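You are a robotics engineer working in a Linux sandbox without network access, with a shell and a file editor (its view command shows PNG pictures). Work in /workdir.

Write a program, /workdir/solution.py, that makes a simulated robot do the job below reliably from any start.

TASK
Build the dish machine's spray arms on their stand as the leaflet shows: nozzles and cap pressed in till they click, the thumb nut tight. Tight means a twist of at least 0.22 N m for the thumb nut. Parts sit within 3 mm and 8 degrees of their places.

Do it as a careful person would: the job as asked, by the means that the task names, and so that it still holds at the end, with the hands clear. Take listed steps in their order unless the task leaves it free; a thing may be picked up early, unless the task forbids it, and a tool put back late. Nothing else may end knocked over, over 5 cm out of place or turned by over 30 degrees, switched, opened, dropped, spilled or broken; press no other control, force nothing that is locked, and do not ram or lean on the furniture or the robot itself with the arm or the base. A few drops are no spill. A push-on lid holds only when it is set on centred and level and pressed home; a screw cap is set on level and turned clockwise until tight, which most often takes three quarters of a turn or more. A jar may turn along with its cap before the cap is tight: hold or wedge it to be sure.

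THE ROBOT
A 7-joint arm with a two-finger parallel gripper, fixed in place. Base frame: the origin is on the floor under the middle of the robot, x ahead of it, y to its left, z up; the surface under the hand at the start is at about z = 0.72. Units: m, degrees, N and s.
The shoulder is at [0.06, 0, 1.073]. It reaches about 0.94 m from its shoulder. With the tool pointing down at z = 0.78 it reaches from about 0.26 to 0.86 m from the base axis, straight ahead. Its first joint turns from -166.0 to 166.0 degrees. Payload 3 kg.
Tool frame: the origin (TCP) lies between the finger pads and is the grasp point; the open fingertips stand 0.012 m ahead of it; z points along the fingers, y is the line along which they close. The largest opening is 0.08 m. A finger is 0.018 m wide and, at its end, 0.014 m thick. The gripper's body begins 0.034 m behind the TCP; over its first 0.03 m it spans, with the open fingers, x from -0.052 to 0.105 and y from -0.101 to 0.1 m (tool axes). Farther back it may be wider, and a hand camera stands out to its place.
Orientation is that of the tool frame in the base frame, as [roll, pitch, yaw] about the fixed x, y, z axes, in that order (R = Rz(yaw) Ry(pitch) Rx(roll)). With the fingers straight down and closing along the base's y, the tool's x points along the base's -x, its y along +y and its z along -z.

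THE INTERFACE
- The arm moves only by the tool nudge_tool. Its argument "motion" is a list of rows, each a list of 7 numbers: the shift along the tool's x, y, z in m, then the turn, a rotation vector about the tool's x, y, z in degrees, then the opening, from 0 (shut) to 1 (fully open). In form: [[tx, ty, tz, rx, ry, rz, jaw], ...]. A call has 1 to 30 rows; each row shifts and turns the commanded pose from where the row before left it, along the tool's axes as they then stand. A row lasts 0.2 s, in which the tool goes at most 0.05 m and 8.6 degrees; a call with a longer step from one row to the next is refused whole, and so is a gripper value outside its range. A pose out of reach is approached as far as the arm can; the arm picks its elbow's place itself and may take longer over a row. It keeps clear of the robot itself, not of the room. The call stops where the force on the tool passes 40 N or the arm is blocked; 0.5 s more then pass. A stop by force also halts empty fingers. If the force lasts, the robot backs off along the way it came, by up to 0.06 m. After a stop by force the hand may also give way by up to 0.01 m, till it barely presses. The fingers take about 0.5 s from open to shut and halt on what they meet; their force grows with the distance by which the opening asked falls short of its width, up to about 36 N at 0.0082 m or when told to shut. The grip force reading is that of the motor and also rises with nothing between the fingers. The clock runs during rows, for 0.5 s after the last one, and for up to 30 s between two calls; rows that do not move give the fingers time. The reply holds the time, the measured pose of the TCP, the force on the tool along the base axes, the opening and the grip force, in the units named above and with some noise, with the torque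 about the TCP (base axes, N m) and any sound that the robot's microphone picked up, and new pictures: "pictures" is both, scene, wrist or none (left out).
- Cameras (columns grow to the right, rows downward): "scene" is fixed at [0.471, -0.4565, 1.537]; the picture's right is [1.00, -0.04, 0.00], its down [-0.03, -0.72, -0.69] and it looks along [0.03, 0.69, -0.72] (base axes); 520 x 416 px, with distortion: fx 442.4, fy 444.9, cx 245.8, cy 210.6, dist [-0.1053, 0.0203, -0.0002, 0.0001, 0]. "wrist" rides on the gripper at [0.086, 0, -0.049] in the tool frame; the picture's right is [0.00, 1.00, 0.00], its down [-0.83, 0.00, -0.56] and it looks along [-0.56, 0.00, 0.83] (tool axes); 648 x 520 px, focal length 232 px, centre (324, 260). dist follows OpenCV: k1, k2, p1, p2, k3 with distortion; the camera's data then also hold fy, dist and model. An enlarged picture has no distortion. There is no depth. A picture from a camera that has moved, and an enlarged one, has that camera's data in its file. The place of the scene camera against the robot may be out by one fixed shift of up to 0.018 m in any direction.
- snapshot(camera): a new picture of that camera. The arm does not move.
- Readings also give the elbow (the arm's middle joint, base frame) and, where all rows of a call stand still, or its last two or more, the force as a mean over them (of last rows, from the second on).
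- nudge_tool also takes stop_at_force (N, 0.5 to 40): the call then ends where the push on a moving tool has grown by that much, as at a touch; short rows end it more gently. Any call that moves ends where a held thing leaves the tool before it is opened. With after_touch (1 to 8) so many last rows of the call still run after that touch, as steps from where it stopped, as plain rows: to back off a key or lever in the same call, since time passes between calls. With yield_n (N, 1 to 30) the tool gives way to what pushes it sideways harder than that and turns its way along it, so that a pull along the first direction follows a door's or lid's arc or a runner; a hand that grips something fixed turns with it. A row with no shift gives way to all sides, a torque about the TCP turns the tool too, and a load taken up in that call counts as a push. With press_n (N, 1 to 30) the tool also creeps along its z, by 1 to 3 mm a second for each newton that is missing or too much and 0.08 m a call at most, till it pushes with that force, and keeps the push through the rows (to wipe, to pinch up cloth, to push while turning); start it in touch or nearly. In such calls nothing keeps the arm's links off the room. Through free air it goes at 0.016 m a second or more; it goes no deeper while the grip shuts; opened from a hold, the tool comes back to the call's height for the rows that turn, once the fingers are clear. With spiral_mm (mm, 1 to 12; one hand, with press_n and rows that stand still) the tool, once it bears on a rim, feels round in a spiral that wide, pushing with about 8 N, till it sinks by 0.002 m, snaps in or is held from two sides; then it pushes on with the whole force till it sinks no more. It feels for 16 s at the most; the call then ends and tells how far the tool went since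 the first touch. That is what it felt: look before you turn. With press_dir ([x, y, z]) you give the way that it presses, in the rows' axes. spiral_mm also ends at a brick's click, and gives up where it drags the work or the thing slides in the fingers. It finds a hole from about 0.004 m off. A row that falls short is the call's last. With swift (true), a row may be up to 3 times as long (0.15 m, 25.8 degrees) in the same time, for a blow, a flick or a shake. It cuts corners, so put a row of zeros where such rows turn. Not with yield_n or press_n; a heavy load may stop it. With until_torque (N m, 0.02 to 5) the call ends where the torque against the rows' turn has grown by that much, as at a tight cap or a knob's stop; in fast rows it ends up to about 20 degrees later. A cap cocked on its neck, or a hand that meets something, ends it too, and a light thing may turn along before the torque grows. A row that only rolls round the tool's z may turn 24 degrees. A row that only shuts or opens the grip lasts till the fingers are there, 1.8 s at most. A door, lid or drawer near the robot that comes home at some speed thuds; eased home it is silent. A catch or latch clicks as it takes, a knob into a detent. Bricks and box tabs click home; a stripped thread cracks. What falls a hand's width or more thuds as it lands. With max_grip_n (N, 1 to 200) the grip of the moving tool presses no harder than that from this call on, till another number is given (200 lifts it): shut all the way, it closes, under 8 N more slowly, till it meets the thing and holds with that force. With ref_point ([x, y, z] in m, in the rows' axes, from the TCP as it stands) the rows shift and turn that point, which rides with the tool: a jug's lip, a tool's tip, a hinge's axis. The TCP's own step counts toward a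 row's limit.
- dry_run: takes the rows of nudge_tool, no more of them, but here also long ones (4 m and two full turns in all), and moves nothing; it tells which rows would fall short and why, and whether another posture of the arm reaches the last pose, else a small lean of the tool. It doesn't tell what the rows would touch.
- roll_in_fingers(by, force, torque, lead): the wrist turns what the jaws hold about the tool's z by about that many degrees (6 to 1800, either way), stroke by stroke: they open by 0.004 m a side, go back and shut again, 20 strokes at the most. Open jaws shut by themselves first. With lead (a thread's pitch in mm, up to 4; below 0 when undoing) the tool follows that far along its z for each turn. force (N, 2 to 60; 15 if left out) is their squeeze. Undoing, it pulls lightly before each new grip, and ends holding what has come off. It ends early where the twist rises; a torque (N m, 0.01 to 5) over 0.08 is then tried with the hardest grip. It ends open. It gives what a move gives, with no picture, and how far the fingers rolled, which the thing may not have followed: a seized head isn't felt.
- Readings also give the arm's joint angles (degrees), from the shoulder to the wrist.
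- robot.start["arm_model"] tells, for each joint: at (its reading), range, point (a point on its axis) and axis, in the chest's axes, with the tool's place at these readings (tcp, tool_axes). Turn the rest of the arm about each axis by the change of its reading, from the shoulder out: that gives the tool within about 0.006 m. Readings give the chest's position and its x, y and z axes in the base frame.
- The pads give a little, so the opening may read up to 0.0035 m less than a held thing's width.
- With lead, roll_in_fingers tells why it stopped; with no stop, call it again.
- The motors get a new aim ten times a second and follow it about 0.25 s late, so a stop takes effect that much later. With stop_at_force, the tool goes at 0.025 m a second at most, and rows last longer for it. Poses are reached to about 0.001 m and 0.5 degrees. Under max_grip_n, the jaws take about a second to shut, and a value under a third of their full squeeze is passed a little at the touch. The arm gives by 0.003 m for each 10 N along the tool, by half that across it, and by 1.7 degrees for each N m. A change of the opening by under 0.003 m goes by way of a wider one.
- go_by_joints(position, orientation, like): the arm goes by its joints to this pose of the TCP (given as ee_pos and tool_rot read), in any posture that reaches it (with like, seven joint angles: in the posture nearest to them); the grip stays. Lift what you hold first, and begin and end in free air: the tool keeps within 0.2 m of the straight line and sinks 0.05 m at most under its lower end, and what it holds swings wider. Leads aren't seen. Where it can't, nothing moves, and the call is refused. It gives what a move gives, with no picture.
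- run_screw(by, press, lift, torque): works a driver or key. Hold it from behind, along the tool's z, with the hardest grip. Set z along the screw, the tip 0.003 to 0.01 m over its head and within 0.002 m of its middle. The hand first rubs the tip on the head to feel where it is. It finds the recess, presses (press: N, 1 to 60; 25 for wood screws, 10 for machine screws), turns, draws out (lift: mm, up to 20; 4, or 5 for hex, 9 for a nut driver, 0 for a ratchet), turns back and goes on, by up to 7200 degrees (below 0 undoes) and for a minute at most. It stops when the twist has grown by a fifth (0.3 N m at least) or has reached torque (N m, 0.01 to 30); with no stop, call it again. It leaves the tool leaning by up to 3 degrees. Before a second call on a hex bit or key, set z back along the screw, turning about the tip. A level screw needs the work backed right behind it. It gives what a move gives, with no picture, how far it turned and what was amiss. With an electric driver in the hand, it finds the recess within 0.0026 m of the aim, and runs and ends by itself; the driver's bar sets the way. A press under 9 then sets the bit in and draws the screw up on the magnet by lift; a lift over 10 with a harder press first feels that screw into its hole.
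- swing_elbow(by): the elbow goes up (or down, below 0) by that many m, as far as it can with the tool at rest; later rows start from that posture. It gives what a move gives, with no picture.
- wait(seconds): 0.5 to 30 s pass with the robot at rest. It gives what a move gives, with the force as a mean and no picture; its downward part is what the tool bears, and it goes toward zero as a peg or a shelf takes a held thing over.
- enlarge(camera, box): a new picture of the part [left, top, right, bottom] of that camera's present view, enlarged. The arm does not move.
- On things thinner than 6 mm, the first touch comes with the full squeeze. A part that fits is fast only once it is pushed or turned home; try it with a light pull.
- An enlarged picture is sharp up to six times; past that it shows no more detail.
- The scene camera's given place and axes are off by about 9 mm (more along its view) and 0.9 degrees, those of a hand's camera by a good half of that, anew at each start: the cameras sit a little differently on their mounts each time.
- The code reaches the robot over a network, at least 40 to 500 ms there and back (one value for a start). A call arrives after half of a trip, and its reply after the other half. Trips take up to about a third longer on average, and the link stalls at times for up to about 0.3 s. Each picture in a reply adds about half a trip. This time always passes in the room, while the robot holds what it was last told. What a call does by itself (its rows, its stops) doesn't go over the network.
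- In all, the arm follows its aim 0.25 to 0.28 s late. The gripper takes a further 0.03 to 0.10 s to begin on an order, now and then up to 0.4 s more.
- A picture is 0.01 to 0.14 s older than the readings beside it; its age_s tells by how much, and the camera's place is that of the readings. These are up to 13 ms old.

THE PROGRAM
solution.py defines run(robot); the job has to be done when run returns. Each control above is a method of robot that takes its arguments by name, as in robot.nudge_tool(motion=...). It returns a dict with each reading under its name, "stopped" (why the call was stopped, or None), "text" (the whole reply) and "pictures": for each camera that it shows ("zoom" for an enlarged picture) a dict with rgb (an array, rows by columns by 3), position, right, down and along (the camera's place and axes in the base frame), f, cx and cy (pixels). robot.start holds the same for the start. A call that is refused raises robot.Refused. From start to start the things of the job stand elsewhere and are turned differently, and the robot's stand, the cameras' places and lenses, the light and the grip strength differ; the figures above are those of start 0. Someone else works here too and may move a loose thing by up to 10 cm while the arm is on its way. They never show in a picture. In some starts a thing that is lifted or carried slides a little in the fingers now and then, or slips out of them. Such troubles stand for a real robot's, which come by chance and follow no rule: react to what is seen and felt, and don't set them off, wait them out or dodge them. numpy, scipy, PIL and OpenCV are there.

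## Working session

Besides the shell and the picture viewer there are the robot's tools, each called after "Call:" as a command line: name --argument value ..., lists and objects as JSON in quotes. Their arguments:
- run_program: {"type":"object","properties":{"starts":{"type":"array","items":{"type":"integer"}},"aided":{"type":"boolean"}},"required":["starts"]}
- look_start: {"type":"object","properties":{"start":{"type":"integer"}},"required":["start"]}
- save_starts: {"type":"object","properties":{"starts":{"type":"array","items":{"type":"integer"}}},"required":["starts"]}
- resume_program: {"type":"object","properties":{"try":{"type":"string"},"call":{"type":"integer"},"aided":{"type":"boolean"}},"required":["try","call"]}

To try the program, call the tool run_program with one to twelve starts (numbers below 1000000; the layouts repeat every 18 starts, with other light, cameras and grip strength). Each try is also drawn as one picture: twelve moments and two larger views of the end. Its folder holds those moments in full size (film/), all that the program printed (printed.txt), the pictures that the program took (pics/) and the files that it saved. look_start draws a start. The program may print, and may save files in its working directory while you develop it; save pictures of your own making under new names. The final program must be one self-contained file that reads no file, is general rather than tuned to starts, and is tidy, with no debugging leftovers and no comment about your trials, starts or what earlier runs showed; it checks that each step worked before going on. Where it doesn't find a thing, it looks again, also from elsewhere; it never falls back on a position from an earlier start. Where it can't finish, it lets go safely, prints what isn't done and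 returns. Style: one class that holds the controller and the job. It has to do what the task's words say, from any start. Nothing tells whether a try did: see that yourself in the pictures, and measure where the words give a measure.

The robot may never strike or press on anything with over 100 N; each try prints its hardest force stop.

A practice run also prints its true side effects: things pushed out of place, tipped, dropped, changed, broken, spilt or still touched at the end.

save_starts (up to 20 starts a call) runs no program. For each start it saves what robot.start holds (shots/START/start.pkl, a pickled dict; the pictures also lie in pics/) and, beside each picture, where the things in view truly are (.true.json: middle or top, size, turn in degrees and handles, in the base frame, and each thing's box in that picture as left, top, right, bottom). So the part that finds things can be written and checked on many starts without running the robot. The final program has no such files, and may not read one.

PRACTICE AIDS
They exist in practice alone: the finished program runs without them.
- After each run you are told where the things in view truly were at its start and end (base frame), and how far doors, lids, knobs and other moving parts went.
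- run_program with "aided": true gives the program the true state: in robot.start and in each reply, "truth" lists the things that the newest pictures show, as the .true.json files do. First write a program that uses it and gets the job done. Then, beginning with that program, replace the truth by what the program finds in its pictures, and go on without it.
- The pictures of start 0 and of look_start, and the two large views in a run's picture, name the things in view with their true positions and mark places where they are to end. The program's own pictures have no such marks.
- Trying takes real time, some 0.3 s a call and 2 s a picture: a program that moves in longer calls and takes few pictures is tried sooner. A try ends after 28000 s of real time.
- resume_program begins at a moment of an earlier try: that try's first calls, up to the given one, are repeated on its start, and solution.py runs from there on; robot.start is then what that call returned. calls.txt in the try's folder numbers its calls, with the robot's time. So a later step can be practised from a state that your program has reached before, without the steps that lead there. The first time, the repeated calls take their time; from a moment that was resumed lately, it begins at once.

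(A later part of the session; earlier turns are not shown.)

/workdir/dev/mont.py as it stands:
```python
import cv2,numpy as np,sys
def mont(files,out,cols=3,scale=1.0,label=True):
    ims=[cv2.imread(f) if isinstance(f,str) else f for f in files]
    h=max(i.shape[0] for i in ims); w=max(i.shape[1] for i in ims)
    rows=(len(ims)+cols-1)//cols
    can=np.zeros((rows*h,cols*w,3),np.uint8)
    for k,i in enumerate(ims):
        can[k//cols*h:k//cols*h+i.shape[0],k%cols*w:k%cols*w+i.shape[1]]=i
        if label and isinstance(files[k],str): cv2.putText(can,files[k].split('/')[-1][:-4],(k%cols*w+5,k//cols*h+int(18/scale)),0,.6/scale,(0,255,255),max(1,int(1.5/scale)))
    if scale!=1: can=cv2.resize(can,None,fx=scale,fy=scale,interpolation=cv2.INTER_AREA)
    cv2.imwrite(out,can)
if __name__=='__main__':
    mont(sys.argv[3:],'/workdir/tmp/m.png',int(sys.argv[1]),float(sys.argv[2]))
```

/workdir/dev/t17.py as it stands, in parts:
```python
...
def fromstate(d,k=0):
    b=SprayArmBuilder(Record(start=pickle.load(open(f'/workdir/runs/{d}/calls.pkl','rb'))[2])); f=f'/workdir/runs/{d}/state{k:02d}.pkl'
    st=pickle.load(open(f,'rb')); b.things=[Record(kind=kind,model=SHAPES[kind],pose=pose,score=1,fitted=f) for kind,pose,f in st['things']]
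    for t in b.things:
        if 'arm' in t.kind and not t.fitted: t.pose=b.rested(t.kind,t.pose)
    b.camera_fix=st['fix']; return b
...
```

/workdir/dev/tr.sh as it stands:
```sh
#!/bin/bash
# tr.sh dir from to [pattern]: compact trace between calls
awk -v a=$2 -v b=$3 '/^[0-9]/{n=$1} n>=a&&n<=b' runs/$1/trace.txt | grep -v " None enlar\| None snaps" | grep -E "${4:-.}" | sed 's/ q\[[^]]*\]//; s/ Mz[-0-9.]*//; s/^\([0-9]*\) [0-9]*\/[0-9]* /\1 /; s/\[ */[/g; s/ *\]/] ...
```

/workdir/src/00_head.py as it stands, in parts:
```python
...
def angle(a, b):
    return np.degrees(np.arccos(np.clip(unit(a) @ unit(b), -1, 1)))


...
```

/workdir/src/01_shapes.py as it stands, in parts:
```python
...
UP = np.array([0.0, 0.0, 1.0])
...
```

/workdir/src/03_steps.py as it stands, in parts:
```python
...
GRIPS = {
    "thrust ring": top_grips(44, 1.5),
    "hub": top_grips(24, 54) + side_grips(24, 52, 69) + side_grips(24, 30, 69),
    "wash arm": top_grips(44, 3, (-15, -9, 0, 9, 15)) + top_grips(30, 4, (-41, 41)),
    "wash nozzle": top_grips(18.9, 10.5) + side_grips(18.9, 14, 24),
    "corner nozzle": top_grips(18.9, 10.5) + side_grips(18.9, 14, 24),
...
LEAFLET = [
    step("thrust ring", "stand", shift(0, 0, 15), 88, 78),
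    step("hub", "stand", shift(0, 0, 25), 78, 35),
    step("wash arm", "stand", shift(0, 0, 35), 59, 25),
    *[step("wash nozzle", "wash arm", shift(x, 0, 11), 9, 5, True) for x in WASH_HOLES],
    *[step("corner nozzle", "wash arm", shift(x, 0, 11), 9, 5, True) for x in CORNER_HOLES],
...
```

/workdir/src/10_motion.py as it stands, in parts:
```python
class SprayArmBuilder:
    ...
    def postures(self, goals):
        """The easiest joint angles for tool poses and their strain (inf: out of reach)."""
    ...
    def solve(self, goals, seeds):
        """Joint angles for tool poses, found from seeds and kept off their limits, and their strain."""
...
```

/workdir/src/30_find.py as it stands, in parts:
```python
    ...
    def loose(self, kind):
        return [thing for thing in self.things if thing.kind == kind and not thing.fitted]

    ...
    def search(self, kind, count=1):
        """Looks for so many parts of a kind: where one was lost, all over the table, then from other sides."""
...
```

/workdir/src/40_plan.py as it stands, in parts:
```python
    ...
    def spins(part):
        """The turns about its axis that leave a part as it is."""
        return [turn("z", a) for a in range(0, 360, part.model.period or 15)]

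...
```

```bash
cd /workdir && bash dev/tr.sh 027_start62 445 480 | cut -c1-220; cat dev/t17.py | head -60; cat dev/build.py
```

```text
445 749.8 travel<line_up p[557.8 -0.3 854.6] r[-179.8 -0.2 177.2] F[-0.2 0.2 -0.3] w14.8
 # held rinse nozzle 0.71 d [-0.3 0.1 -0.1] [0. 0.5 -0.]
 # refit measure_base rinse arm 0.73 at [457.6 4.9 806.8] d [-0.4 0.4 -0.] [0. 0. 0.1] tilt 0
 # aim [557.5 0. 828.4] lift 0.0
448 752.2 insert<put p[557.5 -0.2 845.2] r[-179.7 0.3 177.2] F[0. 0.4 -0.9] w14.8
449 753.3 go_by insert<put p[557.4 -0.5 840.9] r[-179.7 0.3 177.2] F[-0.5 0. -0.9] w14.8
450 756.1 press<insert p[558.6 0.4 827.] r[-179.7 0.5 177.2] F[-2. 0.1 12.1] w14.8 HEARD:snap
 # insert rinse nozzle OK True [1.1 0.4 -1.4] [-2. 0.1 12.1]
451 757.7 let_go<put p[557.2 0.5 825.7] r[-179.7 0.4 177.2] F[0.4 0.1 0.2] w23.9
452 759.1 let_go<put p[557.4 0.5 855.7] r[-179.7 0.4 177.2] F[-0.4 0.1 -0.5] w23.9
 # refit seated rinse nozzle 0.78 at [557.6 0.4 817.9] d [0.1 0.3 0.1] [-0.2 -0.3 -0.1] tilt 0
 # STEP 18 rinse nozzle call 453
 # plan rinse nozzle 0.4s cost 0.7 grip 0.0 risk 0.0 open 14 tilt 0 lift 0 [602.1 -344.1 742.5]
454 761.5 travel<approach p[556.2 -0.5 879.6] r[-179.9 0.2 177.2] F[0.9 0. 0.1] w29.8
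455 764.1 go_by travel<approach p[602.2 -344.5 792.8] r[-180. -0.1 178.7] F[1. 0.6 0.] w29.8
456 766.3 travel<approach p[602.3 -344.5 792.7] r[-180. -0.1 178.7] F[0. -0.4 0.3] w29.8
 # refit examine rinse nozzle 0.78 at [602.2 -343.6 732.] d [-0.2 0. -0.] [0. -0. -1.4] tilt 0
 # plan rinse nozzle 0.5s cost 0.2 grip 0.0 risk 0.0 open 14 tilt 0 lift 0 [602.2 -343.6 742.5]
458 768.8 fetch p[602.2 -343.3 771.] r[-180. -0.1 -177.] F[0.7 0.2 -0.6] w29.8
459 771.0 lower<fetch p[602.2 -343.5 742.7] r[-180. -0.1 -177.] F[-0.2 -0.1 0.7] w29.8
460 772.5 fetch p[602.1 -343.4 742.7] r[-180. -0.1 -177.] F[-0.7 0.7 0.1] w14.5
461 773.9 fetch p[601.8 -343.3 767.2] r[-180. -0.1 -177.] F[-0.3 0.1 -0.5] w14.5
 # TRAVEL FAILED [357.7 9.6 854.5]
 # TRAVEL FAILED [357.7 9.6 854.5]
 # TRAVEL FAILED [357.7 9.6 854.5]
 # TRAVEL FAILED [357.7 9.6 854.5]
 # TRAVEL FAILED [357.7 9.6 854.5]
 # TRAVEL FAILED [357.7 9.6 854.5]
 # SET DOWN False
462 778.3 travel<set_down p[601.9 -343.3 767.] r[-180. -0.1 -177.] F[0.8 -0.2 0.1] w14.5
463 781.7 lower<set_down p[602.6 -343.2 742.6] r[-180. -0.1 -177.] F[0.9 -0.6 0.8] w14.5
464 783.3 let_go<set_down p[602.5 -343.2 742.5] r[-180. -0.1 -177.] F[-0.2 -0.2 -0.7] w23.8
465 784.9 let_go<set_down p[602.2 -343. 782.1] r[-180. -0.1 -177.] F[0.2 0.6 0.] w23.8
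 # plan rinse nozzle 0.7s cost 0.2 grip 0.0 risk 0.0 open 14 tilt 0 lift 0 [602.2 -343.6 742.5]
466 786.9 travel<approach p[602.3 -343.2 792.5] r[-180. -0.1 -177.] F[0.3 0.4 -0.2] w29.7
 # refit examine rinse nozzle 0.77 at [602.5 -343.3 732.] d [-0.1 -0. -0.] [0. -0. -1.1] tilt 0
 # plan rinse nozzle 1.1s cost 0.2 grip 0.0 risk 0.0 open 14 tilt 0 lift 0 [602.5 -343.3 742.5]
468 790.2 fetch p[602.3 -343.1 770.9] r[-180. 0. -174.3] F[0.8 -1.4 0.7] w29.7
469 792.4 lower<fetch p[603. -343.4 742.6] r[-180. 0. -174.3] F[-0.7 0.3 -0.9] w29.7
470 793.6 fetch p[602.9 -343.4 742.5] r[-180. 0. -174.3] F[0.8 -0.3 0.2] w15.0
471 795.0 fetch p[602.5 -343.2 767.6] r[-180. -0.1 -174.3] F[-0.4 0.2 -0.3] w15.0
 # TRAVEL FAILED [357.3 9.9 854.3]
 # TRAVEL FAILED [357.3 9.9 854.3]
 # TRAVEL FAILED [357.3 9.9 854.3]
 # TRAVEL FAILED [357.3 9.9 854.3]
 # TRAVEL FAILED [357.3 9.9 854.3]
 # TRAVEL FAILED [357.3 9.9 854.3]
 # SET DOWN False
472 798.2 travel<set_down p[602.6 -343.2 767.7] r[-180. 0. -174.3] F[0.7 0.6 0.5] w15.0
473 801.6 lower<set_down p[602.4 -343.5 743.] r[-180. 0. -174.3] F[0.2 -0.6 -0.3] w15.0
474 803.2 let_go<set_down p[602.3 -343.5 743.] r[-180. 0. -174.3] F[0.3 -0.4 0.2] w23.6
475 804.8 let_go<set_down p[602.8 -343.8 783.2] r[-180. 0. -174.3] F[0.3 0.6 -0.7] w23.6
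 # plan rinse nozzle 1.2s cost 0.2 grip 0.0 risk 0.0 open 14 tilt 0 lift 0 [602.5 -343.3 742.5]
476 807.4 travel<approach p[602.5 -343.5 792.7] r[-180. 0. -174.3] F[0.1 -0.2 0.3] w29.8
 # refit examine rinse nozzle 0.78 at [601.5 -343.2 732.] d [-0.2 0. -0.] [0. -0. -1.8] tilt 0
 # plan rinse nozzle 0.9s cost 0.2 grip 0.0 risk 0.0 open 14 tilt 0 lift 0 [601.5 -343.2 742.5]
478 810.5 fetch p[601.9 -343.6 771.1] r[-180. 0. -174.8] F[0. 0.2 0.3] w29.8
479 812.6 lower<fetch p[601.5 -343.4 742.9] r[-180. 0. -174.8] F[-0.1 -0.1 -0.3] w29.8
480 813.8 fetch p[601.4 -343.3 742.8] r[-180. 0. -174.8] F[0.1 -0.5 -0.7] w14.7
# offline planning from saved first states
exec(open('/workdir/dev/eng.py').read())
def fromstate(d,k=0):
    b=SprayArmBuilder(Record(start=pickle.load(open(f'/workdir/runs/{d}/calls.pkl','rb'))[2])); f=f'/workdir/runs/{d}/state{k:02d}.pkl'
    st=pickle.load(open(f,'rb')); b.things=[Record(kind=kind,model=SHAPES[kind],pose=pose,score=1,fitted=f) for kind,pose,f in st['things']]
    for t in b.things:
        if 'arm' in t.kind and not t.fitted: t.pose=b.rested(t.kind,t.pose)
    b.camera_fix=st['fix']; return b
def play(b,d,show=lambda st,p:'arm' in st.kind or p.cost-p.onward.risk>12 or p.onward.risk-getattr(p.onward,'lift',0)/5>5):
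    out=[]; t0=time.time()
    for k,st in enumerate(LEAFLET):
        if 'arm' in st.kind:
            todo=LEAFLET[k:]
            for kind,last in {s.kind:k for k,s in enumerate(todo) if k}.items():
                for part in b.loose(kind):
                    if norm((part.pose-b.thing('stand').pose)[:2,3])<260:
                        h1,h0=b.hardship(part,todo[:last]),b.hardship(part)
                        if h1>h0+6: out.append('[%s %.0f>%.0f]'%(kind,h0,h1))
                        if h1>h0+20:
                            p=b.plan(todo[last],[part],True); out.append('ASIDE' if p else 'NOASIDE')
                            if p: part.pose=p.onward.rest
        for _ in range(2):
            p=b.plan(st,b.loose(st.kind))
            if not p: out.append(st.kind+' NONE'); part=(b.loose(st.kind) or [b.add(st.kind,np.eye(4))])[0]; break
            part=p.part
            if show(st,p): out.append('%s c%.0f r%.0f x%.0f t%.0f/%.0f l%.0f'%(st.kind[:3]+st.kind[-1],p.cost,p.onward.risk,apply(p.grip.pose,[0,0,8])[0],angle(-p.pose[:3,2],UP),angle(-p.onward.pose[:3,2],UP),getattr(p.onward,'lift',-1)))
            if hasattr(p.onward,'rest'): part.pose=p.onward.rest
            else: b.joints=p.onward.joints; break
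        part.pose=b.seat(st)@shift(0,0,-9*(st.kind=='thumb nut')); part.fitted=True
    print(d,'%ds'%(time.time()-t0),' | '.join(out),flush=True)
if __name__=='__main__':
    for d in sys.argv[1:]: play(fromstate(d),d)
import glob,sys
src=''.join(open(f).read() for f in sorted(glob.glob('/workdir/src/*.py')))
if __name__=='__main__':
    open('/workdir/solution.py','w').write(src+''.join('\n'+open(f).read() for f in sys.argv[1:]))
```

```bash
cd /workdir && bash dev/tr.sh 027_start62 480 520 | cut -c1-200; ls runs/027_start62 | head -40; cat dev/eng.py; cat dev/x3.py | head -120
```

```text
480 813.8 fetch p[601.4 -343.3 742.8] r[-180. 0. -174.8] F[0.1 -0.5 -0.7] w14.7
481 815.2 fetch p[601.2 -343.4 767.6] r[-180. 0. -174.8] F[0.2 -1. -0.5] w14.7
 # TRAVEL FAILED [357.8 9.6 854.6]
 # TRAVEL FAILED [357.8 9.6 854.6]
 # TRAVEL FAILED [357.8 9.6 854.6]
 # TRAVEL FAILED [357.8 9.6 854.6]
 # TRAVEL FAILED [357.8 9.6 854.6]
 # TRAVEL FAILED [357.8 9.6 854.6]
 # SET DOWN False
482 818.7 travel<set_down p[601.2 -343.3 767.3] r[-180. 0. -174.8] F[0.1 0.1 -0.1] w14.7
483 822.1 lower<set_down p[601.4 -343.5 743.] r[-180. -0.1 -174.8] F[0.2 0.4 0.4] w14.7
484 823.6 let_go<set_down p[601.5 -343.5 743.9] r[-180. 0. -174.8] F[0.3 0.1 0.2] w23.9
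485 825.2 let_go<set_down p[601.4 -343.4 783.5] r[-179.9 0. -174.8] F[0.7 -0.6 1.] w23.9
 # plan rinse nozzle 1.9s cost 0.2 grip 0.0 risk 0.0 open 14 tilt 0 lift 0 [601.5 -343.2 742.5]
486 828.5 travel<approach p[601.2 -343.3 793.2] r[-180. 0. -174.8] F[-0.3 -0.3 -0.3] w29.7
 # refit examine rinse nozzle 0.78 at [601.9 -343.2 732.] d [-0. 0. -0.] [0. -0. -3.3] tilt 0
 # plan rinse nozzle 1.2s cost 0.2 grip 0.0 risk 0.0 open 14 tilt 0 lift 0 [601.9 -343.2 742.5]
488 831.9 fetch p[602.1 -343.3 771.1] r[180. 0. 178.6] F[0.5 -0.1 -0.7] w29.7
489 834.1 lower<fetch p[602. -343.3 743.1] r[180. 0. 178.6] F[-0.1 -0.5 0.1] w29.7
490 835.3 fetch p[601.9 -343.3 743.1] r[180. 0. 178.6] F[0.7 0.3 -0.1] w15.1
491 836.8 fetch p[601.7 -343.2 768.2] r[180. 0. 178.6] F[0.5 0.2 -0.8] w15.1
492 838.8 travel<line_up p[601.5 -343. 919.] r[180. 0. 178.6] F[-0.2 0.6 -0.5] w15.1
REFUSED go_by_joints {'position': [0.3577012394450051, 0.009662383461622482, 0.854911734291826], 'like': [-35.76067509219515, 13.75099390045287, 43.39110752482512, 143.6935136947561, 159.4446262568071
493 842.4 go_by travel<line_up p[647.2 -172.4 910.9] r[145. -16.9 79.9] F[0. -0.2 -0.3] w15.1
REFUSED go_by_joints {'position': [0.3577012394450051, 0.009662383461622482, 0.854911734291826], 'like': [-35.76067509219515, 13.75099390045287, 43.39110752482512, 143.6935136947561, 159.4446262568071
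REFUSED go_by_joints {'position': [0.5333373293803519, -0.10124498974545935, 0.8667119230716246], 'like': [-33.78033754609758, 16.675496950226435, 31.345553762412557, 134.29675684737805, 119.572313128
 # TRAVEL FAILED [357.7 9.7 854.9]
494 844.0 travel<line_up p[646.4 -171.6 934.5] r[145.1 -16.9 79.9] F[-0.2 0.5 -1.2] w15.1
REFUSED go_by_joints {'position': [0.3577012394450051, 0.009662383461622482, 0.854911734291826], 'like': [-35.76067509219515, 13.75099390045287, 43.39110752482512, 143.6935136947561, 159.4446262568071
REFUSED go_by_joints {'position': [0.5367197855768895, -0.10686675341479156, 0.8769569359769241], 'like': [-33.28033754609758, 14.925496950226435, 30.595553762412557, 135.14675684737804, 116.822313128
495 846.0 go_by travel<line_up p[603.3 -143.8 906.2] r[154.6 -26.3 51.2] F[0.6 0.2 -0.3] w15.1
496 847.4 go_by travel<line_up p[536.6 -106.6 877.4] r[169.1 -26.1 19.4] F[-0.4 -0.2 0.8] w15.1
497 849.5 go_by travel<line_up p[357.7 9.1 854.6] r[180. 0.2 -32.6] F[-0.7 -0.7 0.3] w15.1
498 850.9 travel<line_up p[357.9 9.1 854.7] r[180. 0.1 -32.6] F[0. -0.4 -0.6] w15.1
 # held rinse nozzle 0.69 d [-0.8 0.1 0.3] [-0.1 1.1 -0.]
 # refit measure_base rinse arm 0.59 at [458. 4.5 806.8] d [0.4 -0.4 -0.] [0. -0. 0.3] tilt 0
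 # aim [358.9 8.3 829.2] lift 0.0
501 853.4 insert<put p[358.5 8.5 845.3] r[-179.8 1.2 -32.6] F[0. 0. -0.1] w15.1
502 854.4 go_by insert<put p[358.7 8.1 841.4] r[-179.7 1.2 -32.6] F[-0.4 -0.9 -0.8] w15.1
503 857.2 press<insert p[358.5 8.4 827.2] r[-179.9 1.2 -32.5] F[-1.9 1.5 9.3] w14.6 HEARD:snap
 # insert rinse nozzle OK True [-0.4 0.1 -2.] [-1.9 1.5 9.3]
504 858.9 let_go<put p[358.5 8.3 827.3] r[-179.9 1.2 -32.5] F[-1.2 0.1 -0.4] w23.9
505 860.5 let_go<put p[358.3 8.7 856.8] r[-179.9 1.2 -32.4] F[0.4 0.5 0.] w23.9
 # refit seated rinse nozzle 0.80 at [358.1 8.9 817.3] d [0. 0.1 -0.6] [0.2 0.4 0.] tilt 0
 # STEP 19 cap call 506
 # plan cap 0.5s cost 2.7 grip 0.0 risk 0.0 open 14 tilt 0 lift 0 [622.7 197.8 735.]
 # TRAVEL FAILED [622.7 197.8 785.]
 # plan cap 0.6s cost 2.7 grip 0.0 risk 0.0 open 14 tilt 0 lift 0 [622.7 197.8 735.]
 # TRAVEL FAILED [622.7 197.8 785.]
 # plan cap 1.0s cost 7.7 grip 5.0 risk 0.0 open 14 tilt 20 lift 0 [620. 197.2 737.4]
 # TRAVEL FAILED [620. 197.2 787.4]
 # plan cap 0.9s cost 8.0 grip 5.0 risk 0.0 open 14 tilt 20 lift 0 [619.9 197.9 737.4]
 # TRAVEL FAILED [619.9 197.9 787.4]
 # plan cap 1.0s cost 8.3 grip 5.0 risk 0.0 open 14 tilt 20 lift 0 [620.1 198.6 737.4]
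 # TRAVEL FAILED [620.1 198.6 787.4]
 # plan cap 1.4s cost 8.4 grip 5.0 risk 0.0 open 14 tilt 20 lift 0 [620.2 196.5 737.4]
 # TRAVEL FAILED [620.2 196.5 787.4]
 # plan cap 1.8s cost 9.1 grip 5.0 risk 0.0 open 14 tilt 20 lift 0 [620.6 195.9 737.4]
 # TRAVEL FAILED [620.6 195.9 787.4]
 # plan cap 1.7s cost 14.8 grip 7.5 risk 0.0 open 14 tilt 30 lift 0 [619.3 200. 737.9]
 # TRAVEL FAILED [619.3 200. 787.9]
 # plan cap 1.5s cost 19.9 grip 5.0 risk 0.0 open 14 tilt 20 lift 0 [620.6 195.9 737.4]
507 881.1 go_by travel<approach p[460.8 139.6 987.1] r[-179.7 -20.2 41.4] F[-0.8 0.2 -0.3] w23.9
508 884.7 travel<approach p[619.1 195.7 787.] r[180. -20. 41.5] F[0.8 0.1 0.] w32.3
 # refit examine cap 0.79 at [621.6 197.2 728.5] d [-0.2 -0.1 0.] [0. 0. -1.] tilt 0
 # plan cap 1.8s cost 21.8 grip 5.0 risk 0.0 open 14 tilt 20 lift 0 [619.2 198.5 737.4]
510 892.2 go_by travel<approach p[619.7 198.8 787.2] r[179.8 -20.1 -27.3] F[0. 0.1 0.5] w32.3
511 893.5 travel<approach p[619.7 198.8 787.4] r[179.8 -20.1 -27.2] F[-0.2 -0.9 -0.1] w32.3
 # refit examine cap 0.78 at [621.6 197.7 728.5] d [-0.2 0.1 0.] [0. 0. -1.] tilt 0
 # plan cap 1.8s cost 20.0 grip 0.0 risk 0.0 open 14 tilt 0 lift 0 [621.6 197.7 735.]
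513 897.9 travel<approach p[620. 198.6 867.8] r[179.8 -20.1 -27.2] F[1.3 -0.2 -0.9] w32.3
514 902.1 go_by travel<approach p[621.9 197.8 785.1] r[-179.9 -0.1 165.4] F[-0.2 -0.3 0.3] w32.3
515 903.5 travel<approach p[621.9 197.8 785.1] r[-179.9 -0.1 165.5] F[0.5 0. 0.2] w32.3
 # refit examine cap 0.79 at [622.4 197.5 728.5] d [0.5 -0.1 0.] [-0. -0. 0.7] tilt 0
 # plan cap 1.6s cost 20.7 grip 5.0 risk 0.0 open 14 tilt 20 lift 0 [620.2 195.7 737.4]
 # plan cap 1.7s cost 20.7 grip 5.0 risk 0.0 open 14 tilt 20 lift 0 [620.2 195.7 737.4]
517 908.9 travel<approach p[621.4 198.3 835.4] r[-179.9 -0.1 165.5] F[0.7 0.1 -1.1] w32.3
518 915.2 go_by travel<approach p[620. 195.2 837.4] r[179.9 -20.1 39.] F[0.4 0.1 -0.2] w32.3
519 917.0 travel<approach p[620.4 195.2 786.9] r[180. -20. 39.1] F[-0.1 -0.6 0.7] w32.3
 # refit examine cap 0.76 at [621.6 197.3 728.5] d [-0.2 -0.1 0.] [0. 0. -1.] tilt 0
 # plan cap 1.9s cost 20.7 grip 5.0 risk 0.0 open 14 tilt 20 lift 0 [619.4 195.7 737.4]
calls.pkl
calls.txt
film
film.png
o036_examine_thrustring.jpg
o043_held_thrustring.jpg
o044_measure_base_stand.jpg
o051_seated_thrustring.jpg
o054_examine_hub.jpg
o061_held_hub.jpg
o062_measure_base_stand.jpg
o069_seated_hub.jpg
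o072_examine_washarm.jpg
o080_held_washarm.jpg
o081_measure_base_stand.jpg
o088_seated_washarm.jpg
o092_examine_washnozzle.jpg
o099_held_washnozzle.jpg
o100_measure_base_washarm.jpg
o106_seated_washnozzle.jpg
o110_examine_washnozzle.jpg
o117_held_washnozzle.jpg
o118_measure_base_washarm.jpg
o124_seated_washnozzle.jpg
o128_examine_washnozzle.jpg
o135_held_washnozzle.jpg
o136_measure_base_washarm.jpg
o142_seated_washnozzle.jpg
o146_examine_washnozzle.jpg
o153_held_washnozzle.jpg
o154_measure_base_washarm.jpg
o160_seated_washnozzle.jpg
o164_examine_washnozzle.jpg
o171_held_washnozzle.jpg
o172_measure_base_washarm.jpg
o178_seated_washnozzle.jpg
o182_examine_washnozzle.jpg
o189_held_washnozzle.jpg
o190_measure_base_washarm.jpg
o196_seated_washnozzle.jpg
import sys,pickle,time,json,glob,os; sys.path.insert(0,'/workdir/dev')
from build import src
open('/workdir/tmp/sol_%d.py'%(os.getpid()%8),'w').write(src)
exec(compile(src,'/workdir/tmp/sol_%d.py'%(os.getpid()%8),'exec'))
from mont import mont
np.set_printoptions(precision=2,suppress=True,linewidth=200)
def draw(v,model,pose,view,crop=True,size=430,im=None):
    pts,px,n,d=v.edges(model,pose,view)
    im=view.rgb[...,::-1].copy(); lo=np.zeros(2,int); hi=view.size
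    if crop: lo=np.clip(px.min(0)-12,0,view.size-20).astype(int); hi=np.clip(px.max(0)+12,20,view.size).astype(int)
    s=size/max(hi-lo); im=cv2.resize(im[lo[1]:hi[1],lo[0]:hi[0]],None,fx=s,fy=s,interpolation=cv2.INTER_CUBIC)
    for p in (px-lo+.5)*s-.5: cv2.circle(im,tuple(np.rint(np.clip(p,-1e4,1e4)*8).astype(int)),7,(255,0,255),-1,cv2.LINE_AA,3)
    return im
def shot(i): return pickle.load(open(f'/workdir/shots/{i}/start.pkl','rb'))
NAMES={'spindle stand':'stand','square hub':'hub','long wash arm':'wash arm','square spacer':'spacer','short rinse arm':'rinse arm','bronze collar':'collar','spindle cap':'cap'}
def truth(i):
    out={}
    for f in glob.glob(f'/workdir/shots/{i%18}/pics/*.true.json'):
        d=json.load(open(f))
        for t in (d if isinstance(d,list) else d['things']): out[tuple(t['centre'])]=Record(kind=NAMES.get(t['name'],t['name']),c=np.array(t['centre'])*1000,yaw=t['yaw'],tilt=t['tilt'])
    return list(out.values())
def calls(d):
    f=open(f'/workdir/runs/{d}/calls.pkl','rb'); out=[]
    while 1:
        try: out.append(pickle.load(f))
        except Exception: return out
def loadviews(d,fix=None):
    C=calls(d); cur=[None]
    rb=Record(start=C[0][2],snapshot=lambda **k:{'pictures':{'wrist':cur[0]}}); b=SprayArmBuilder(rb); V=[]
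    if fix is not None: b.camera_fix=fix
    for i,(n,k,r) in enumerate(C[1:],1):
        if isinstance(r,str): continue
        if 'ee_pos' in r: b.note(r)
        for c,p in r['pictures'].items():
            if k.get('camera')=='wrist': cur[0]=p; V.append(b.picture()); V[-1].call=i; V[-1].tool=b.tool; V[-1].truth=r.get('truth'); V[-1].width=b.width
    return b,V,C
def run(robot):
    import traceback
    robot=Rec(robot); b=Dbg(robot)
    try:
        b.run(); b.log('END', sum(t.fitted for t in b.things), 'fitted', __import__('resource').getrusage(0).ru_maxrss // 1024, 'MB')
    except Exception: print('# CRASH', traceback.format_exc(),file=robot._l,flush=True); raise
```

```bash
cd /workdir && cat dev/rec.py | head -150; ls runs/027_start62 | grep state
```

```text
import pickle, time
np.set_printoptions(precision=1, suppress=True, linewidth=220)
class Rec:
    def __init__(s, robot):
        s._r = robot; s.start = robot.start; s.Refused = robot.Refused; s._t = time.time(); s._n = 0
        s._f = open('calls.pkl', 'wb'); pickle.dump(('start', {}, robot.start), s._f); s._l = open('trace.txt', 'w')
    def __getattr__(s, name):
        def call(**k):
            import sys
            f = sys._getframe(1); who = []
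            while f and len(who) < 2 and f.f_code.co_name not in ('run', 'do'):
                if f.f_code.co_name not in who + ['move', 'send', 'swing', 'picture', '<genexpr>', '<listcomp>', 'build']: who.append(f.f_code.co_name)
                f = f.f_back
            try: r = getattr(s._r, name)(**k)
            except s.Refused as e:
                pickle.dump((name, k, str(e)), s._f); print('REFUSED', name, k, e, file=s._l, flush=True); raise
            pickle.dump((name, k, r), s._f); s._f.flush(); s._n += 1
            line = '%d %4.0f/%.0f %6s %s %s' % (s._n, time.time() - s._t, time.process_time(), r.get('time_s'), name[:5], '<'.join(who))
            if 'ee_pos' in r:
                line += ' p%s r%s F%s Mz%.2f w%.1f q%s' % (np.array(r['ee_pos']) * 1000, np.array(r['tool_rot']), np.array(r['ft_force']), r['wrist_torque'][2], r['width'] * 1000, np.rint(r['joint angles']).astype(int))
                if 'like' in k and abs(np.array(k['like']) - r['joint angles']).max() > 12: line += ' LIKE%s' % np.rint(k['like']).astype(int)
                for key in ('heard', 'stopped'):
                    if r.get(key): line += ' %s:%s' % (key.upper(), str(r[key])[:70])
            print(' '.join(line.split()), file=s._l, flush=True)
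            return r
        return call

class Dbg(SprayArmBuilder):
    """logs decisions, saves overlays and state for resuming"""
    def log(s, *a): print('   #', *a, file=s.robot._l, flush=True)
    def shot(s, tag, view, things):
        im = view.rgb[..., ::-1].copy()
        for t, c in zip(things, ((255, 0, 255), (0, 255, 255))):
            for p in s.edges(t.model, t.pose, view)[1]:
                if s.lookup(view.free, p) or t is s.held: cv2.circle(im, tuple(np.rint(np.clip(p, -1e4, 1e4) * 8).astype(int)), 8, c, -1, cv2.LINE_AA, 3)
        cv2.imwrite('o%03d_%s_%s.jpg' % (s.robot._n, tag, things[0].kind.replace(' ', '')), im)
    def refit(s, thing, views, spreads, reaches=REACHES, detail=None):
        before = thing.pose; r = super().refit(thing, views, spreads, reaches, detail); m = thing.model.middle
        import sys; who = sys._getframe(1).f_code.co_name
        s.log('refit', who, thing.kind, '%.2f' % thing.score, 'at', apply(thing.pose, m), 'd', apply(thing.pose, m) - apply(before, m), to_vector(thing.pose @ inv(before))[3:], 'tilt %.0f' % angle(thing.pose[:3, 2], UP))
        if len(views) == 1: s.shot(who, s.unhidden(views[0], thing, thing.model), [thing])
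        return r
    def measure_held(s, view):
        before = s.in_hand; r = super().measure_held(view); m = s.held.model.middle
        s.log('held', s.held.kind, '%.2f' % s.held.score, 'd', apply(s.in_hand, m) - apply(before, m), to_vector(s.in_hand @ inv(before))[3:]); s.shot('held', view, [s.held]); return r
    def plan(s, step, parts, aside=False):
        t = time.process_time(); p = super().plan(step, parts, aside)
        s.log('plan ASIDE' if aside else 'plan', step.kind, '%.1fs' % (time.process_time() - t), *(('cost %.1f grip %.1f risk %.1f open %.0f tilt %.0f lift' % (p.cost, p.grip.cost, p.onward.risk, p.opening - p.grip.width, angle(-p.pose[:3, 2], UP)), round(getattr(p.onward, 'lift', -1), 1), p.pose[:3, 3]) if p else ('NONE',))); return p
    def lose(s, part): s.log('LOSE', part.kind, part.pose[:3, 3]); super().lose(part)
    def add(s, kind, pose, score=1.0):
        import sys
        if sys._getframe(1).f_code.co_name != 'hardship': s.log('add', kind, '%.2f' % score, apply(pose, SHAPES[kind].middle), 'tilt %.0f' % angle(pose[:3, 2], UP))
        return super().add(kind, pose, score)
    def insert(s, step, plan, feel):
        s.log('aim', plan.pose[:3, 3], 'lift %.1f' % plan.lift); r = super().insert(step, plan, feel)
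        s.log('insert', step.kind, 'OK' if r else 'FAILED', s.clicked, s.tool[:3, 3] - plan.pose[:3, 3], s.force); return r
    def snug(s):
        r = super().snug(); s.log('snug %.3f' % r); return r
    def calibrate(s, *a):
        r = super().calibrate(*a); s.log('calibrate', 'OK' if r else 'FAILED', (to_vector(s.camera_fix) * (1, 1, 1, 10, 10, 10))); return r
    def find_work(s): s.log('FIND WORK'); super().find_work()
    def set_down(s, plan=None): s.log('SET DOWN', bool(plan)); super().set_down(plan)
    def press_home(s, step, part): s.log('PRESS HOME'); super().press_home(step, part)
    def seated(s, part, seat):
        r = super().seated(part, seat)
        if not r: s.log('NOT SEATED', part.kind)
        return r
    def travel(s, goal, joints):
        r = super().travel(goal, joints)
        if not r: s.log('TRAVEL FAILED', goal[:3, 3])
        return r
    def do(s, step):
        k = [x is step for x in LEAFLET].index(True); s.log('STEP', k, step.kind, 'call', s.robot._n)
        pickle.dump(dict(fix=s.camera_fix, lookouts=s.lookouts, things=[(t.kind, t.pose, t.fitted) for t in s.things], call=s.robot._n, opening=s.opening), open('state%02d.pkl' % k, 'wb'))
        super().do(step)

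def resumed(robot, d, k):
    """a builder in the state saved before step k of try d"""
    start = pickle.load(open('/workdir/runs/%s/calls.pkl' % d, 'rb'))[2]
    r = Rec(robot); r.start = start; r._f.seek(0); pickle.dump(('start', {}, start), r._f); r._f.truncate()
    b = Dbg(r); st = pickle.load(open('/workdir/runs/%s/state%02d.pkl' % (d, k), 'rb')); r._n = st['call']
    b.camera_fix, b.lookouts, b.opening = st['fix'], st['lookouts'], st['opening']; b.last_seen = b.lookouts.mean(0)
    b.things = [Record(kind=kind, model=SHAPES[kind], pose=pose, score=1, fitted=f) for kind, pose, f in st['things']]
    b.note(r.wait(seconds=0.5)); return b
state00.pkl
state01.pkl
state02.pkl
state03.pkl
state04.pkl
state05.pkl
state06.pkl
state07.pkl
state08.pkl
state09.pkl
state10.pkl
state11.pkl
state12.pkl
state13.pkl
state14.pkl
state15.pkl
state16.pkl
state17.pkl
state18.pkl
state19.pkl
```

```bash
cd /workdir && for d in runs/02[2-7]_*; do echo -n "$(basename $d) TF $(grep -c 'TRAVEL FAILED' $d/trace.txt) REF $(grep -c '^REFUSED' $d/trace.txt); "; done; echo; grep REFUSED runs/027_start62/trace.txt | cut -c1-600 | head -3
```

```text
022_start44 TF 8 REF 5; 022_start46 TF 0 REF 0; 022_start48 TF 1 REF 0; 022_start49 TF 0 REF 0; 022_start52 TF 0 REF 0; 022_start54 TF 0 REF 0; 022_start63 TF 0 REF 0; 022_start68 TF 5 REF 0; 023_start55 TF 0 REF 0; 023_start56 TF 2 REF 0; 023_start57 TF 0 REF 0; 023_start58 TF 0 REF 0; 023_start59 TF 0 REF 0; 023_start60 TF 0 REF 0; 023_start61 TF 1 REF 0; 023_start72 TF 0 REF 0; 024_start56 TF 2 REF 0; 025_start61 TF 1 REF 0; 026_start55 TF 2 REF 0; 027_start62 TF 27 REF 5; 027_start64 TF 0 REF 0; 027_start65 TF 0 REF 0; 027_start66 TF 0 REF 0; 027_start67 TF 0 REF 0; 027_start69 TF 0 REF 0; 027_start70 TF 0 REF 0; 027_start71 TF 1 REF 0; 
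REFUSED go_by_joints {'position': [0.3577012394450051, 0.009662383461622482, 0.854911734291826], 'like': [-35.76067509219515, 13.75099390045287, 43.39110752482512, 143.6935136947561, 159.44462625680714, -27.73857062272577, 57.95004329579642], 'orientation': [179.99198735363578, 0.0019112075627813372, -32.794278739003325]} it found no way there; nothing moved
REFUSED go_by_joints {'position': [0.3577012394450051, 0.009662383461622482, 0.854911734291826], 'like': [-35.76067509219515, 13.75099390045287, 43.39110752482512, 143.6935136947561, 159.44462625680714, -27.73857062272577, 57.95004329579642], 'orientation': [179.99198735363578, 0.0019112075627813372, -32.794278739003325]} it found no way there; nothing moved
REFUSED go_by_joints {'position': [0.5333373293803519, -0.10124498974545935, 0.8667119230716246], 'like': [-33.78033754609758, 16.675496950226435, 31.345553762412557, 134.29675684737805, 119.57231312840358, -8.469285311362885, 35.82502164789821], 'orientation': [170.22415651760556, -25.18209411465029, 19.16219322398845]} it found no way there; nothing moved
```

```bash
cd /workdir && cat > dev/t23.py <<'E'
import re,glob,numpy as np
for d in sorted(glob.glob('/workdir/runs/02[0-7]_*')):
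    try: L=open(d+'/trace.txt').read().splitlines()
    except: continue
    step='';out={}
    for l in L:
        if '# STEP' in l: step=' '.join(l.split()[2:-2])
        m=re.search(r' q\[([^\]]*)\]',l)
        if m:
            q=np.array(m.group(1).split(),int)
            if abs(q[4])>100 or q[5]<0: out[step]=(l.split()[0],q.tolist(),re.search(r' p\[[^\]]*\] r\[[^\]]*\]',l).group(0))
    print(d[-11:],out)
E
python3 dev/t23.py | cut -c1-500; python3 - <<'E'
import pickle
s=pickle.load(open('/workdir/shots/0/start.pkl','rb')); print(s['arm_model']['range'])
E
```

```text
020_start37 {}
020_start38 {}
020_start39 {}
020_start40 {}
020_start41 {}
020_start43 {}
020_start44 {}
020_start46 {}
020_start48 {}
020_start49 {}
020_start52 {}
020_start53 {}
021_start37 {'0 thrust ring': ('39', [70, 28, -2, 141, -109, 5, 117], ' p[145.9 387.7 738.3] r[-176.5 13.2 -119.9]')}
021_start38 {'3 wash nozzle': ('96', [18, 21, 2, 164, 6, -5, -2], ' p[371.6 102.5 741.9] r[ 180. 0.1 -164.2]')}
021_start39 {'9 corner nozzle': ('206', [47, 22, -1, 161, -4, -2, -71], ' p[298.7 252.7 742. ] r[-179.9 -0.1 -59.3]'), '13 collar': ('297', [58, 25, 0, 157, -4, -1, -181], ' p[249.7 314. 732.8] r[180. 0.2 62.8]')}
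021_start40 {}
021_start41 {'4 wash nozzle': ('115', [44, 14, 1, 167, 3, -1, -11], ' p[288.4 221.6 767.9] r[ 179.9 0.1 -127.4]')}
021_start43 {'19 cap': ('505', [84, 16, -2, 165, -10, -2, -47], ' p[ 94.7 325. 759. ] r[-179.9 -0.3 -41.5]')}
021_start49 {}
021_start53 {'5 wash nozzle': ('134', [28, 21, 1, 162, 3, -4, -39], ' p[358.1 157.1 742.1] r[ 179.9 0.1 -115.3]'), '7 wash nozzle': ('172', [-16, 13, 1, 169, 3, -2, -56], ' p[356.6 -86.4 767.8] r[ 179.8 0. -142.1]')}
022_start44 {'0 thrust ring': ('49', [58, 24, 0, 159, 2, -3, -91], ' p[250.1 298.4 734. ] r[179.8 -0.1 -33.5]'), '1 hub': ('64', [-43, 4, -18, 168, 111, 42, 12], ' p[ 262.2 -231.2 808.5] r[-179.9 -45. -0.4]'), '5 wash nozzle': ('201', [-30, 22, 0, 161, 4, -2, 84], ' p[ 360.1 -174. 742.7] r[180. 0. 62.6]'), '10 corner nozzle': ('305', [-43, 21, -1, 164, -2, -5, -42], ' p[ 299.7 -226.2 742.1] r[-179.9 0. -179.3]'), '13 collar': ('426', [47, 38, -21, 123, -2, -6, -152], ' p[637.8 281.8 813.1] r[179
022_start46 {}
022_start48 {}
022_start49 {}
022_start52 {'5 wash nozzle': ('145', [25, 22, 0, 160, 3, -1, -84], ' p[382.8 142.8 743.6] r[179.8 -0.1 -75.1]'), '7 wash nozzle': ('184', [36, 21, -1, 163, -5, -5, 11], ' p[327.7 194.4 742.1] r[-179.9 0.1 -151.2]')}
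022_start54 {'7 wash nozzle': ('191', [43, 31, -19, 133, -30, -1, 58], ' p[559.9 246.3 790. ] r[179.8 20.2 179.6]')}
022_start63 {}
022_start68 {'8 wash nozzle': ('215', [118, 62, -56, 125, 12, -6, 65], ' p[419.9 521.3 820.4] r[-179.7 49.4 -167.5]'), '9 corner nozzle': ('231', [-8, 24, 4, 134, 102, 40, 28], ' p[580.3 36.1 810.5] r[-179.8 -50. 53.3]')}
023_start55 {'0 thrust ring': ('39', [71, 28, -3, 141, -108, 4, 117], ' p[146.5 386.8 737.8] r[-176.7 12.7 -119.6]')}
023_start56 {'3 wash nozzle': ('96', [18, 21, 1, 164, 4, -5, -98], ' p[371.2 103.2 742.2] r[-179.9 0.1 -66. ]'), '8 wash nozzle': ('202', [-8, 34, 5, 115, 117, 26, 34], ' p[692.9 -16.7 810.1] r[179.9 -49.8 30.5]'), '14 thumb nut': ('454', [62, 40, 19, 127, 6, -8, -33], ' p[147.7 595. 768.4] r[-180. 25. -78.5]')}
023_start57 {'8 wash nozzle': ('205', [19, 16, 2, 152, -137, 37, -11], ' p[449.8 110.8 784.5] r[-180. -45.1 -13.9]'), '9 corner nozzle': ('226', [47, 22, 1, 161, 3, -2, -12], ' p[298.7 252.1 742.8] r[ 179.9 0. -124.3]'), '13 collar': ('302', [59, 24, -1, 157, -3, -2, -22], ' p[249.7 313. 733.7] r[-179.8 -0.1 -96.6]')}
023_start58 {}
023_start59 {'4 wash nozzle': ('141', [44, 14, 0, 167, 1, -1, 11], ' p[288.3 222.5 767.8] r[ 179.9 0.1 -148. ]')}
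023_start60 {'5 wash nozzle': ('138', [-82, 14, 0, 168, -2, -2, 0], ' p[ 109.1 -312.4 765.8] r[179.9 0. 100.7]')}
023_start61 {}
023_start72 {}
024_start56 {'14 thumb nut': ('360', [24, 38, -5, 115, -101, 34, -35], ' p[665. 149.9 782.4] r[-179.5 -49.9 -32.1]')}
025_start61 {}
026_start55 {}
027_start62 {'0 thrust ring': ('39', [60, 24, 2, 158, 20, -3, 93], ' p[249.5 298.4 733.7] r[179.9 0.2 129.3]'), '3 wash nozzle': ('95', [-31, 22, 0, 161, 0, -2, -18], ' p[ 360.4 -175.4 742.2] r[179.9 0. 167.5]'), '10 corner nozzle': ('222', [-43, 21, 1, 164, 4, -5, -40], ' p[ 299.9 -226.8 742.4] r[180. 0.1 173.1]'), '15 rinse nozzle': ('407', [-51, 14, 0, 167, 6, -1, -2], ' p[ 253.4 -253. 767. ] r[-179.9 0. 125.5]'), '18 rinse nozzle': ('505', [-39, 15, 46, 143, 159, -29, 57], ' p[358.3 8.7 856.
027_start64 {}
027_start65 {}
027_start66 {'5 wash nozzle': ('147', [-56, 21, -1, 162, -4, -4, 48], ' p[ 248.1 -281.7 742.3] r[-180. 0.1 78.8]'), '7 wash nozzle': ('191', [-9, 33, -35, 142, 15, -6, 38], ' p[ 370.7 -415.2 797.4] r[179.9 25.2 89.6]'), '14 thumb nut': ('362', [28, 13, 0, 169, -3, -2, 45], ' p[332.2 146. 769.8] r[-179.9 -0.1 165.9]')}
027_start67 {}
027_start69 {'0 thrust ring': ('100', [123, 25, -25, 153, -12, -2, 54], ' p[ 23.8 415.8 761.9] r[-176.9 11.3 -121.7]'), '15 rinse nozzle': ('483', [15, 22, -1, 160, -3, -2, -9], ' p[402.6 93.2 742.7] r[-179.8 0.1 -153.5]')}
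027_start70 {'5 wash nozzle': ('144', [24, 22, 0, 160, 0, -2, 96], ' p[381.9 142.2 742.7] r[-179.9 0.1 107.5]'), '6 wash nozzle': ('167', [36, 21, 0, 164, 0, -4, 71], ' p[327.4 193.8 743.1] r[179.9 0. 145.3]')}
027_start71 {'4 wash nozzle': ('126', [-16, 14, 0, 168, 2, -3, -10], ' p[358.8 -87.1 765.7] r[-180. 0.2 172.1]')}
[[-164.0, 164.0], [-99.0, 99.0], [-164.0, 164.0], [6.0, 174.0], [-164.0, 164.0], [-33.0, 179.0], [-209.0, 119.0]]
```

```bash
cd /workdir && cat > dev/t24.py <<'E'
exec(open('/workdir/dev/t17.py').read().split("if __name__")[0])
b=fromstate('027_start62',18); st=LEAFLET[18]; part=b.loose(st.kind)[0]
print(b.arm.points[0], b.arm.points[1])
seat=b.seat(st)
for g in GRIPS[st.kind][:11]:
    poses=np.array([seat@s@g.pose for s in b.spins(part)])
    J,S=b.postures(poses); k=np.argsort(S)[:2]
    print('tilt %.0f cost %.1f'%(angle(-g.pose[:3,2],UP),g.cost),[(round(S[i],1),np.rint(J[i]).astype(int).tolist()) for i in k])
g=GRIPS[st.kind][5]
poses=np.array([seat@s@g.pose for s in b.spins(part)])
for sd in ([0.,20,0,120,0,45,0],[-30.,20,30,150,20,0,0],[-40.,20,50,150,50,10,0]):
    J,S=b.solve(poses,np.array(sd)); k=np.argsort(S)[:2]; print([(round(S[i],1),np.rint(J[i]).astype(int).tolist()) for i in k])
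E
python3 dev/t24.py; grep -n -A14 'STEP 18' runs/022_start44/trace.txt | cut -c1-200; grep -A30 'STEP 18' runs/022_start44/trace.txt | tail -16| cut -c1-200
```

```text
[  60.     0.1 1073.1] [  60.     0.1 1073.1]
tilt 50 cost 32.5 [(np.float64(0.0), [0, 18, 0, 138, 2, 74, -179]), (np.float64(0.0), [6, 18, 0, 139, -5, 74, -183])]
tilt 40 cost 30.0 [(np.float64(0.0), [0, 11, 0, 146, 2, 63, -178]), (np.float64(0.0), [5, 11, 0, 146, -5, 63, -183])]
tilt 30 cost 7.5 [(np.float64(0.0), [1, 5, 0, 153, 2, 52, -178]), (np.float64(0.0), [4, 5, 0, 153, -5, 52, -184])]
tilt 20 cost 5.0 [(np.float64(0.0), [1, 0, 0, 160, 2, 40, -178]), (np.float64(0.0), [3, 0, 0, 161, -5, 39, -185])]
tilt 10 cost 2.5 [(np.float64(0.2), [2, -4, 0, 167, 2, 26, -177]), (np.float64(0.3), [2, -4, 0, 168, -4, 26, -186])]
tilt 0 cost 0.0 [(np.float64(12.7), [-39, 20, 51, 146, 143, -26, 77]), (np.float64(inf), [2, -5, 0, 172, 0, 12, 5])]
tilt 10 cost 2.5 [(np.float64(0.2), [2, -4, 0, 167, 2, 26, 3]), (np.float64(0.3), [2, -4, 0, 168, -4, 26, -6])]
tilt 20 cost 5.0 [(np.float64(0.0), [1, 0, 0, 160, 2, 40, 2]), (np.float64(0.0), [3, 0, 0, 161, -5, 39, -5])]
tilt 30 cost 7.5 [(np.float64(0.0), [1, 5, 0, 153, 2, 52, 2]), (np.float64(0.0), [4, 5, 0, 153, -5, 52, -4])]
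tilt 40 cost 30.0 [(np.float64(0.0), [0, 11, 0, 146, 2, 63, 2]), (np.float64(0.0), [5, 11, 0, 146, -5, 63, -3])]
tilt 50 cost 32.5 [(np.float64(0.0), [0, 18, 0, 138, 2, 74, 1]), (np.float64(0.0), [6, 18, 0, 139, -5, 74, -3])]
[(np.float64(inf), [2, -5, 0, 172, 0, 12, 5]), (np.float64(inf), [2, -5, 0, 172, 0, 12, -10])]
[(np.float64(inf), [2, -5, 0, 172, 0, 12, 5]), (np.float64(inf), [2, -5, 0, 172, 0, 12, -10])]
[(np.float64(12.5), [-31, 18, 41, 144, 151, -25, 52]), (np.float64(12.6), [-31, 18, 40, 144, 151, -25, 67])]
877:   # STEP 18 rinse nozzle call 586
878-   # plan rinse nozzle 0.3s cost 2.6 grip 0.0 risk 0.0 open 14 tilt 0 lift 0 [ 262.4 -306.4  742.5]
879-587 1433/273 957.2 go_by travel<approach p[ 261.9 -306.2 1122.4] r[-179.8 -0.2 9. ] F[-0.5 0.1 0. ] Mz-0.02 w23.9 q[-65 -35 7 144 5 71 110]
880-588 1434/273 960.0 nudge travel<approach p[ 262.9 -306.2 791.6] r[179.8 0. 9. ] F[ 0. 0.2 -0.8] Mz0.02 w30.0 q[-63 11 4 160 -7 8 120]
881-589 1435/273 None enlar approach<fetch
882-   # refit examine rinse nozzle 0.84 at [ 262.2 -306.6  732. ] d [ 0.1 -0.  -0. ] [ 0.  -0.  -0.4] tilt 0
883-   # plan rinse nozzle 0.4s cost 0.4 grip 0.0 risk 0.0 open 14 tilt 0 lift 0 [ 262.2 -306.6  742.5]
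884-590 1436/274 962.1 nudge fetch p[ 262. -306.6 769.8] r[179.8 0. 12. ] F[-0.6 -0.6 0.3] Mz0.00 w30.0 q[-56 16 0 160 -1 4 112]
885-591 1437/274 964.1 nudge lower<fetch p[ 263.4 -306.6 742.6] r[179.7 0. 12. ] F[-0.1 0.7 0.7] Mz-0.02 w30.0 q[-52 23 0 157 15 0 100]
886-592 1437/274 965.1 nudge fetch p[ 262.9 -306.3 742.6] r[179.7 0. 12. ] F[ 0.3 -0.3 0.2] Mz-0.03 w15.0 q[-52 23 0 157 15 0 100]
887-593 1438/274 966.3 nudge fetch p[ 262.5 -306.4 766.9] r[179.8 0. 12.1] F[ 0. 0.2 -0.8] Mz0.00 w15.0 q[-49 17 -4 159 15 4 100]
888-594 1440/274 968.9 go_by travel<line_up p[558.5 1.5 904.1] r[179.5 -0.2 132.6] F[ 0.3 0.4 -1.6] Mz-0.02 w15.0 q[ -1 7 1 138 0 35 47]
889-595 1443/274 970.5 nudge travel<line_up p[558.2 0.9 854.2] r[179.5 -0.2 132.5] F[-0.3 -0.1 0.2] Mz0.01 w15.0 q[ -1 14 1 138 0 28 47]
890-596 1444/274 None enlar line_up<put
891-   # held rinse nozzle 0.82 d [-0.4 -0.  -0.5] [-0.1  0.1  0. ]
597 1445/275 None enlar line_up<put
   # refit measure_base rinse arm 0.68 at [457.5   5.5 806.7] d [-1.8  0.3 -0. ] [0.  0.  0.1] tilt 0
   # aim [556.7   1.9 827.8] lift 0.0
598 1449/275 972.4 nudge insert<put p[557.1 2.8 844.2] r[179.9 0.1 132.5] F[ 0.7 0.1 -0.2] Mz0.00 w15.0 q[ -1 15 1 138 -1 27 48]
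599 1451/275 973.2 go_by insert<put p[556.4 1.5 840.4] r[180. 0. 132.5] F[ 0. -0.3 -0.2] Mz-0.02 w15.0 q[ -1 16 1 138 -1 26 48]
600 1459/275 975.8 nudge press<insert p[557.4 1.9 827.3] r[179.8 0.2 132.5] F[-2.8 -1. 13.5] Mz0.03 w15.0 q[ -1 18 1 138 -1 24 48] HEARD:snap
   # insert rinse nozzle OK True [ 0.7 -0.  -0.5] [-2.8 -1.  13.5]
601 1463/275 977.2 nudge let_go<put p[556.2 2.2 826.7] r[179.9 0.1 132.5] F[-1.1 -1.2 0.7] Mz-0.03 w23.7 q[ -1 18 1 138 -1 24 48]
602 1465/275 978.4 nudge let_go<put p[557.3 1.7 856.1] r[179.9 0.2 132.5] F[ 0. 0.3 -0.5] Mz0.00 w23.7 q[ -1 13 1 138 0 28 48]
603 1466/275 None enlar seated<put
   # refit seated rinse nozzle 0.85 at [557.8   1.3 818. ] d [0.4 0.3 0.4] [-0.2  0.3  0. ] tilt 0
   # STEP 19 cap call 603
   # plan cap 0.4s cost 0.6 grip 0.0 risk 0.0 open 14 tilt 0 lift 0 [622.4 197.5 735. ]
604 1467/275 980.4 nudge travel<approach p[556.5 1.5 880.7] r[179.9 0.1 132.5] F[-0.2 0.7 0.5] Mz-0.01 w32.8 q[ -1 10 1 138 0 32 48]
605 1468/275 982.1 go_by travel<approach p[622.3 197.8 784.6] r[-179.9 -0.1 179.7] F[0.8 0. 0.2] Mz-0.01 w32.8 q[ 19 35 0 116 0 30 20]
606 1469/275 983.2 nudge travel<approach p[622.3 197.8 784.6] r[180. -0.1 179.5] F[ 0.8 -0.2 0.2] Mz0.01 w32.8 q[ 19 35 0 116 0 30 20]
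```

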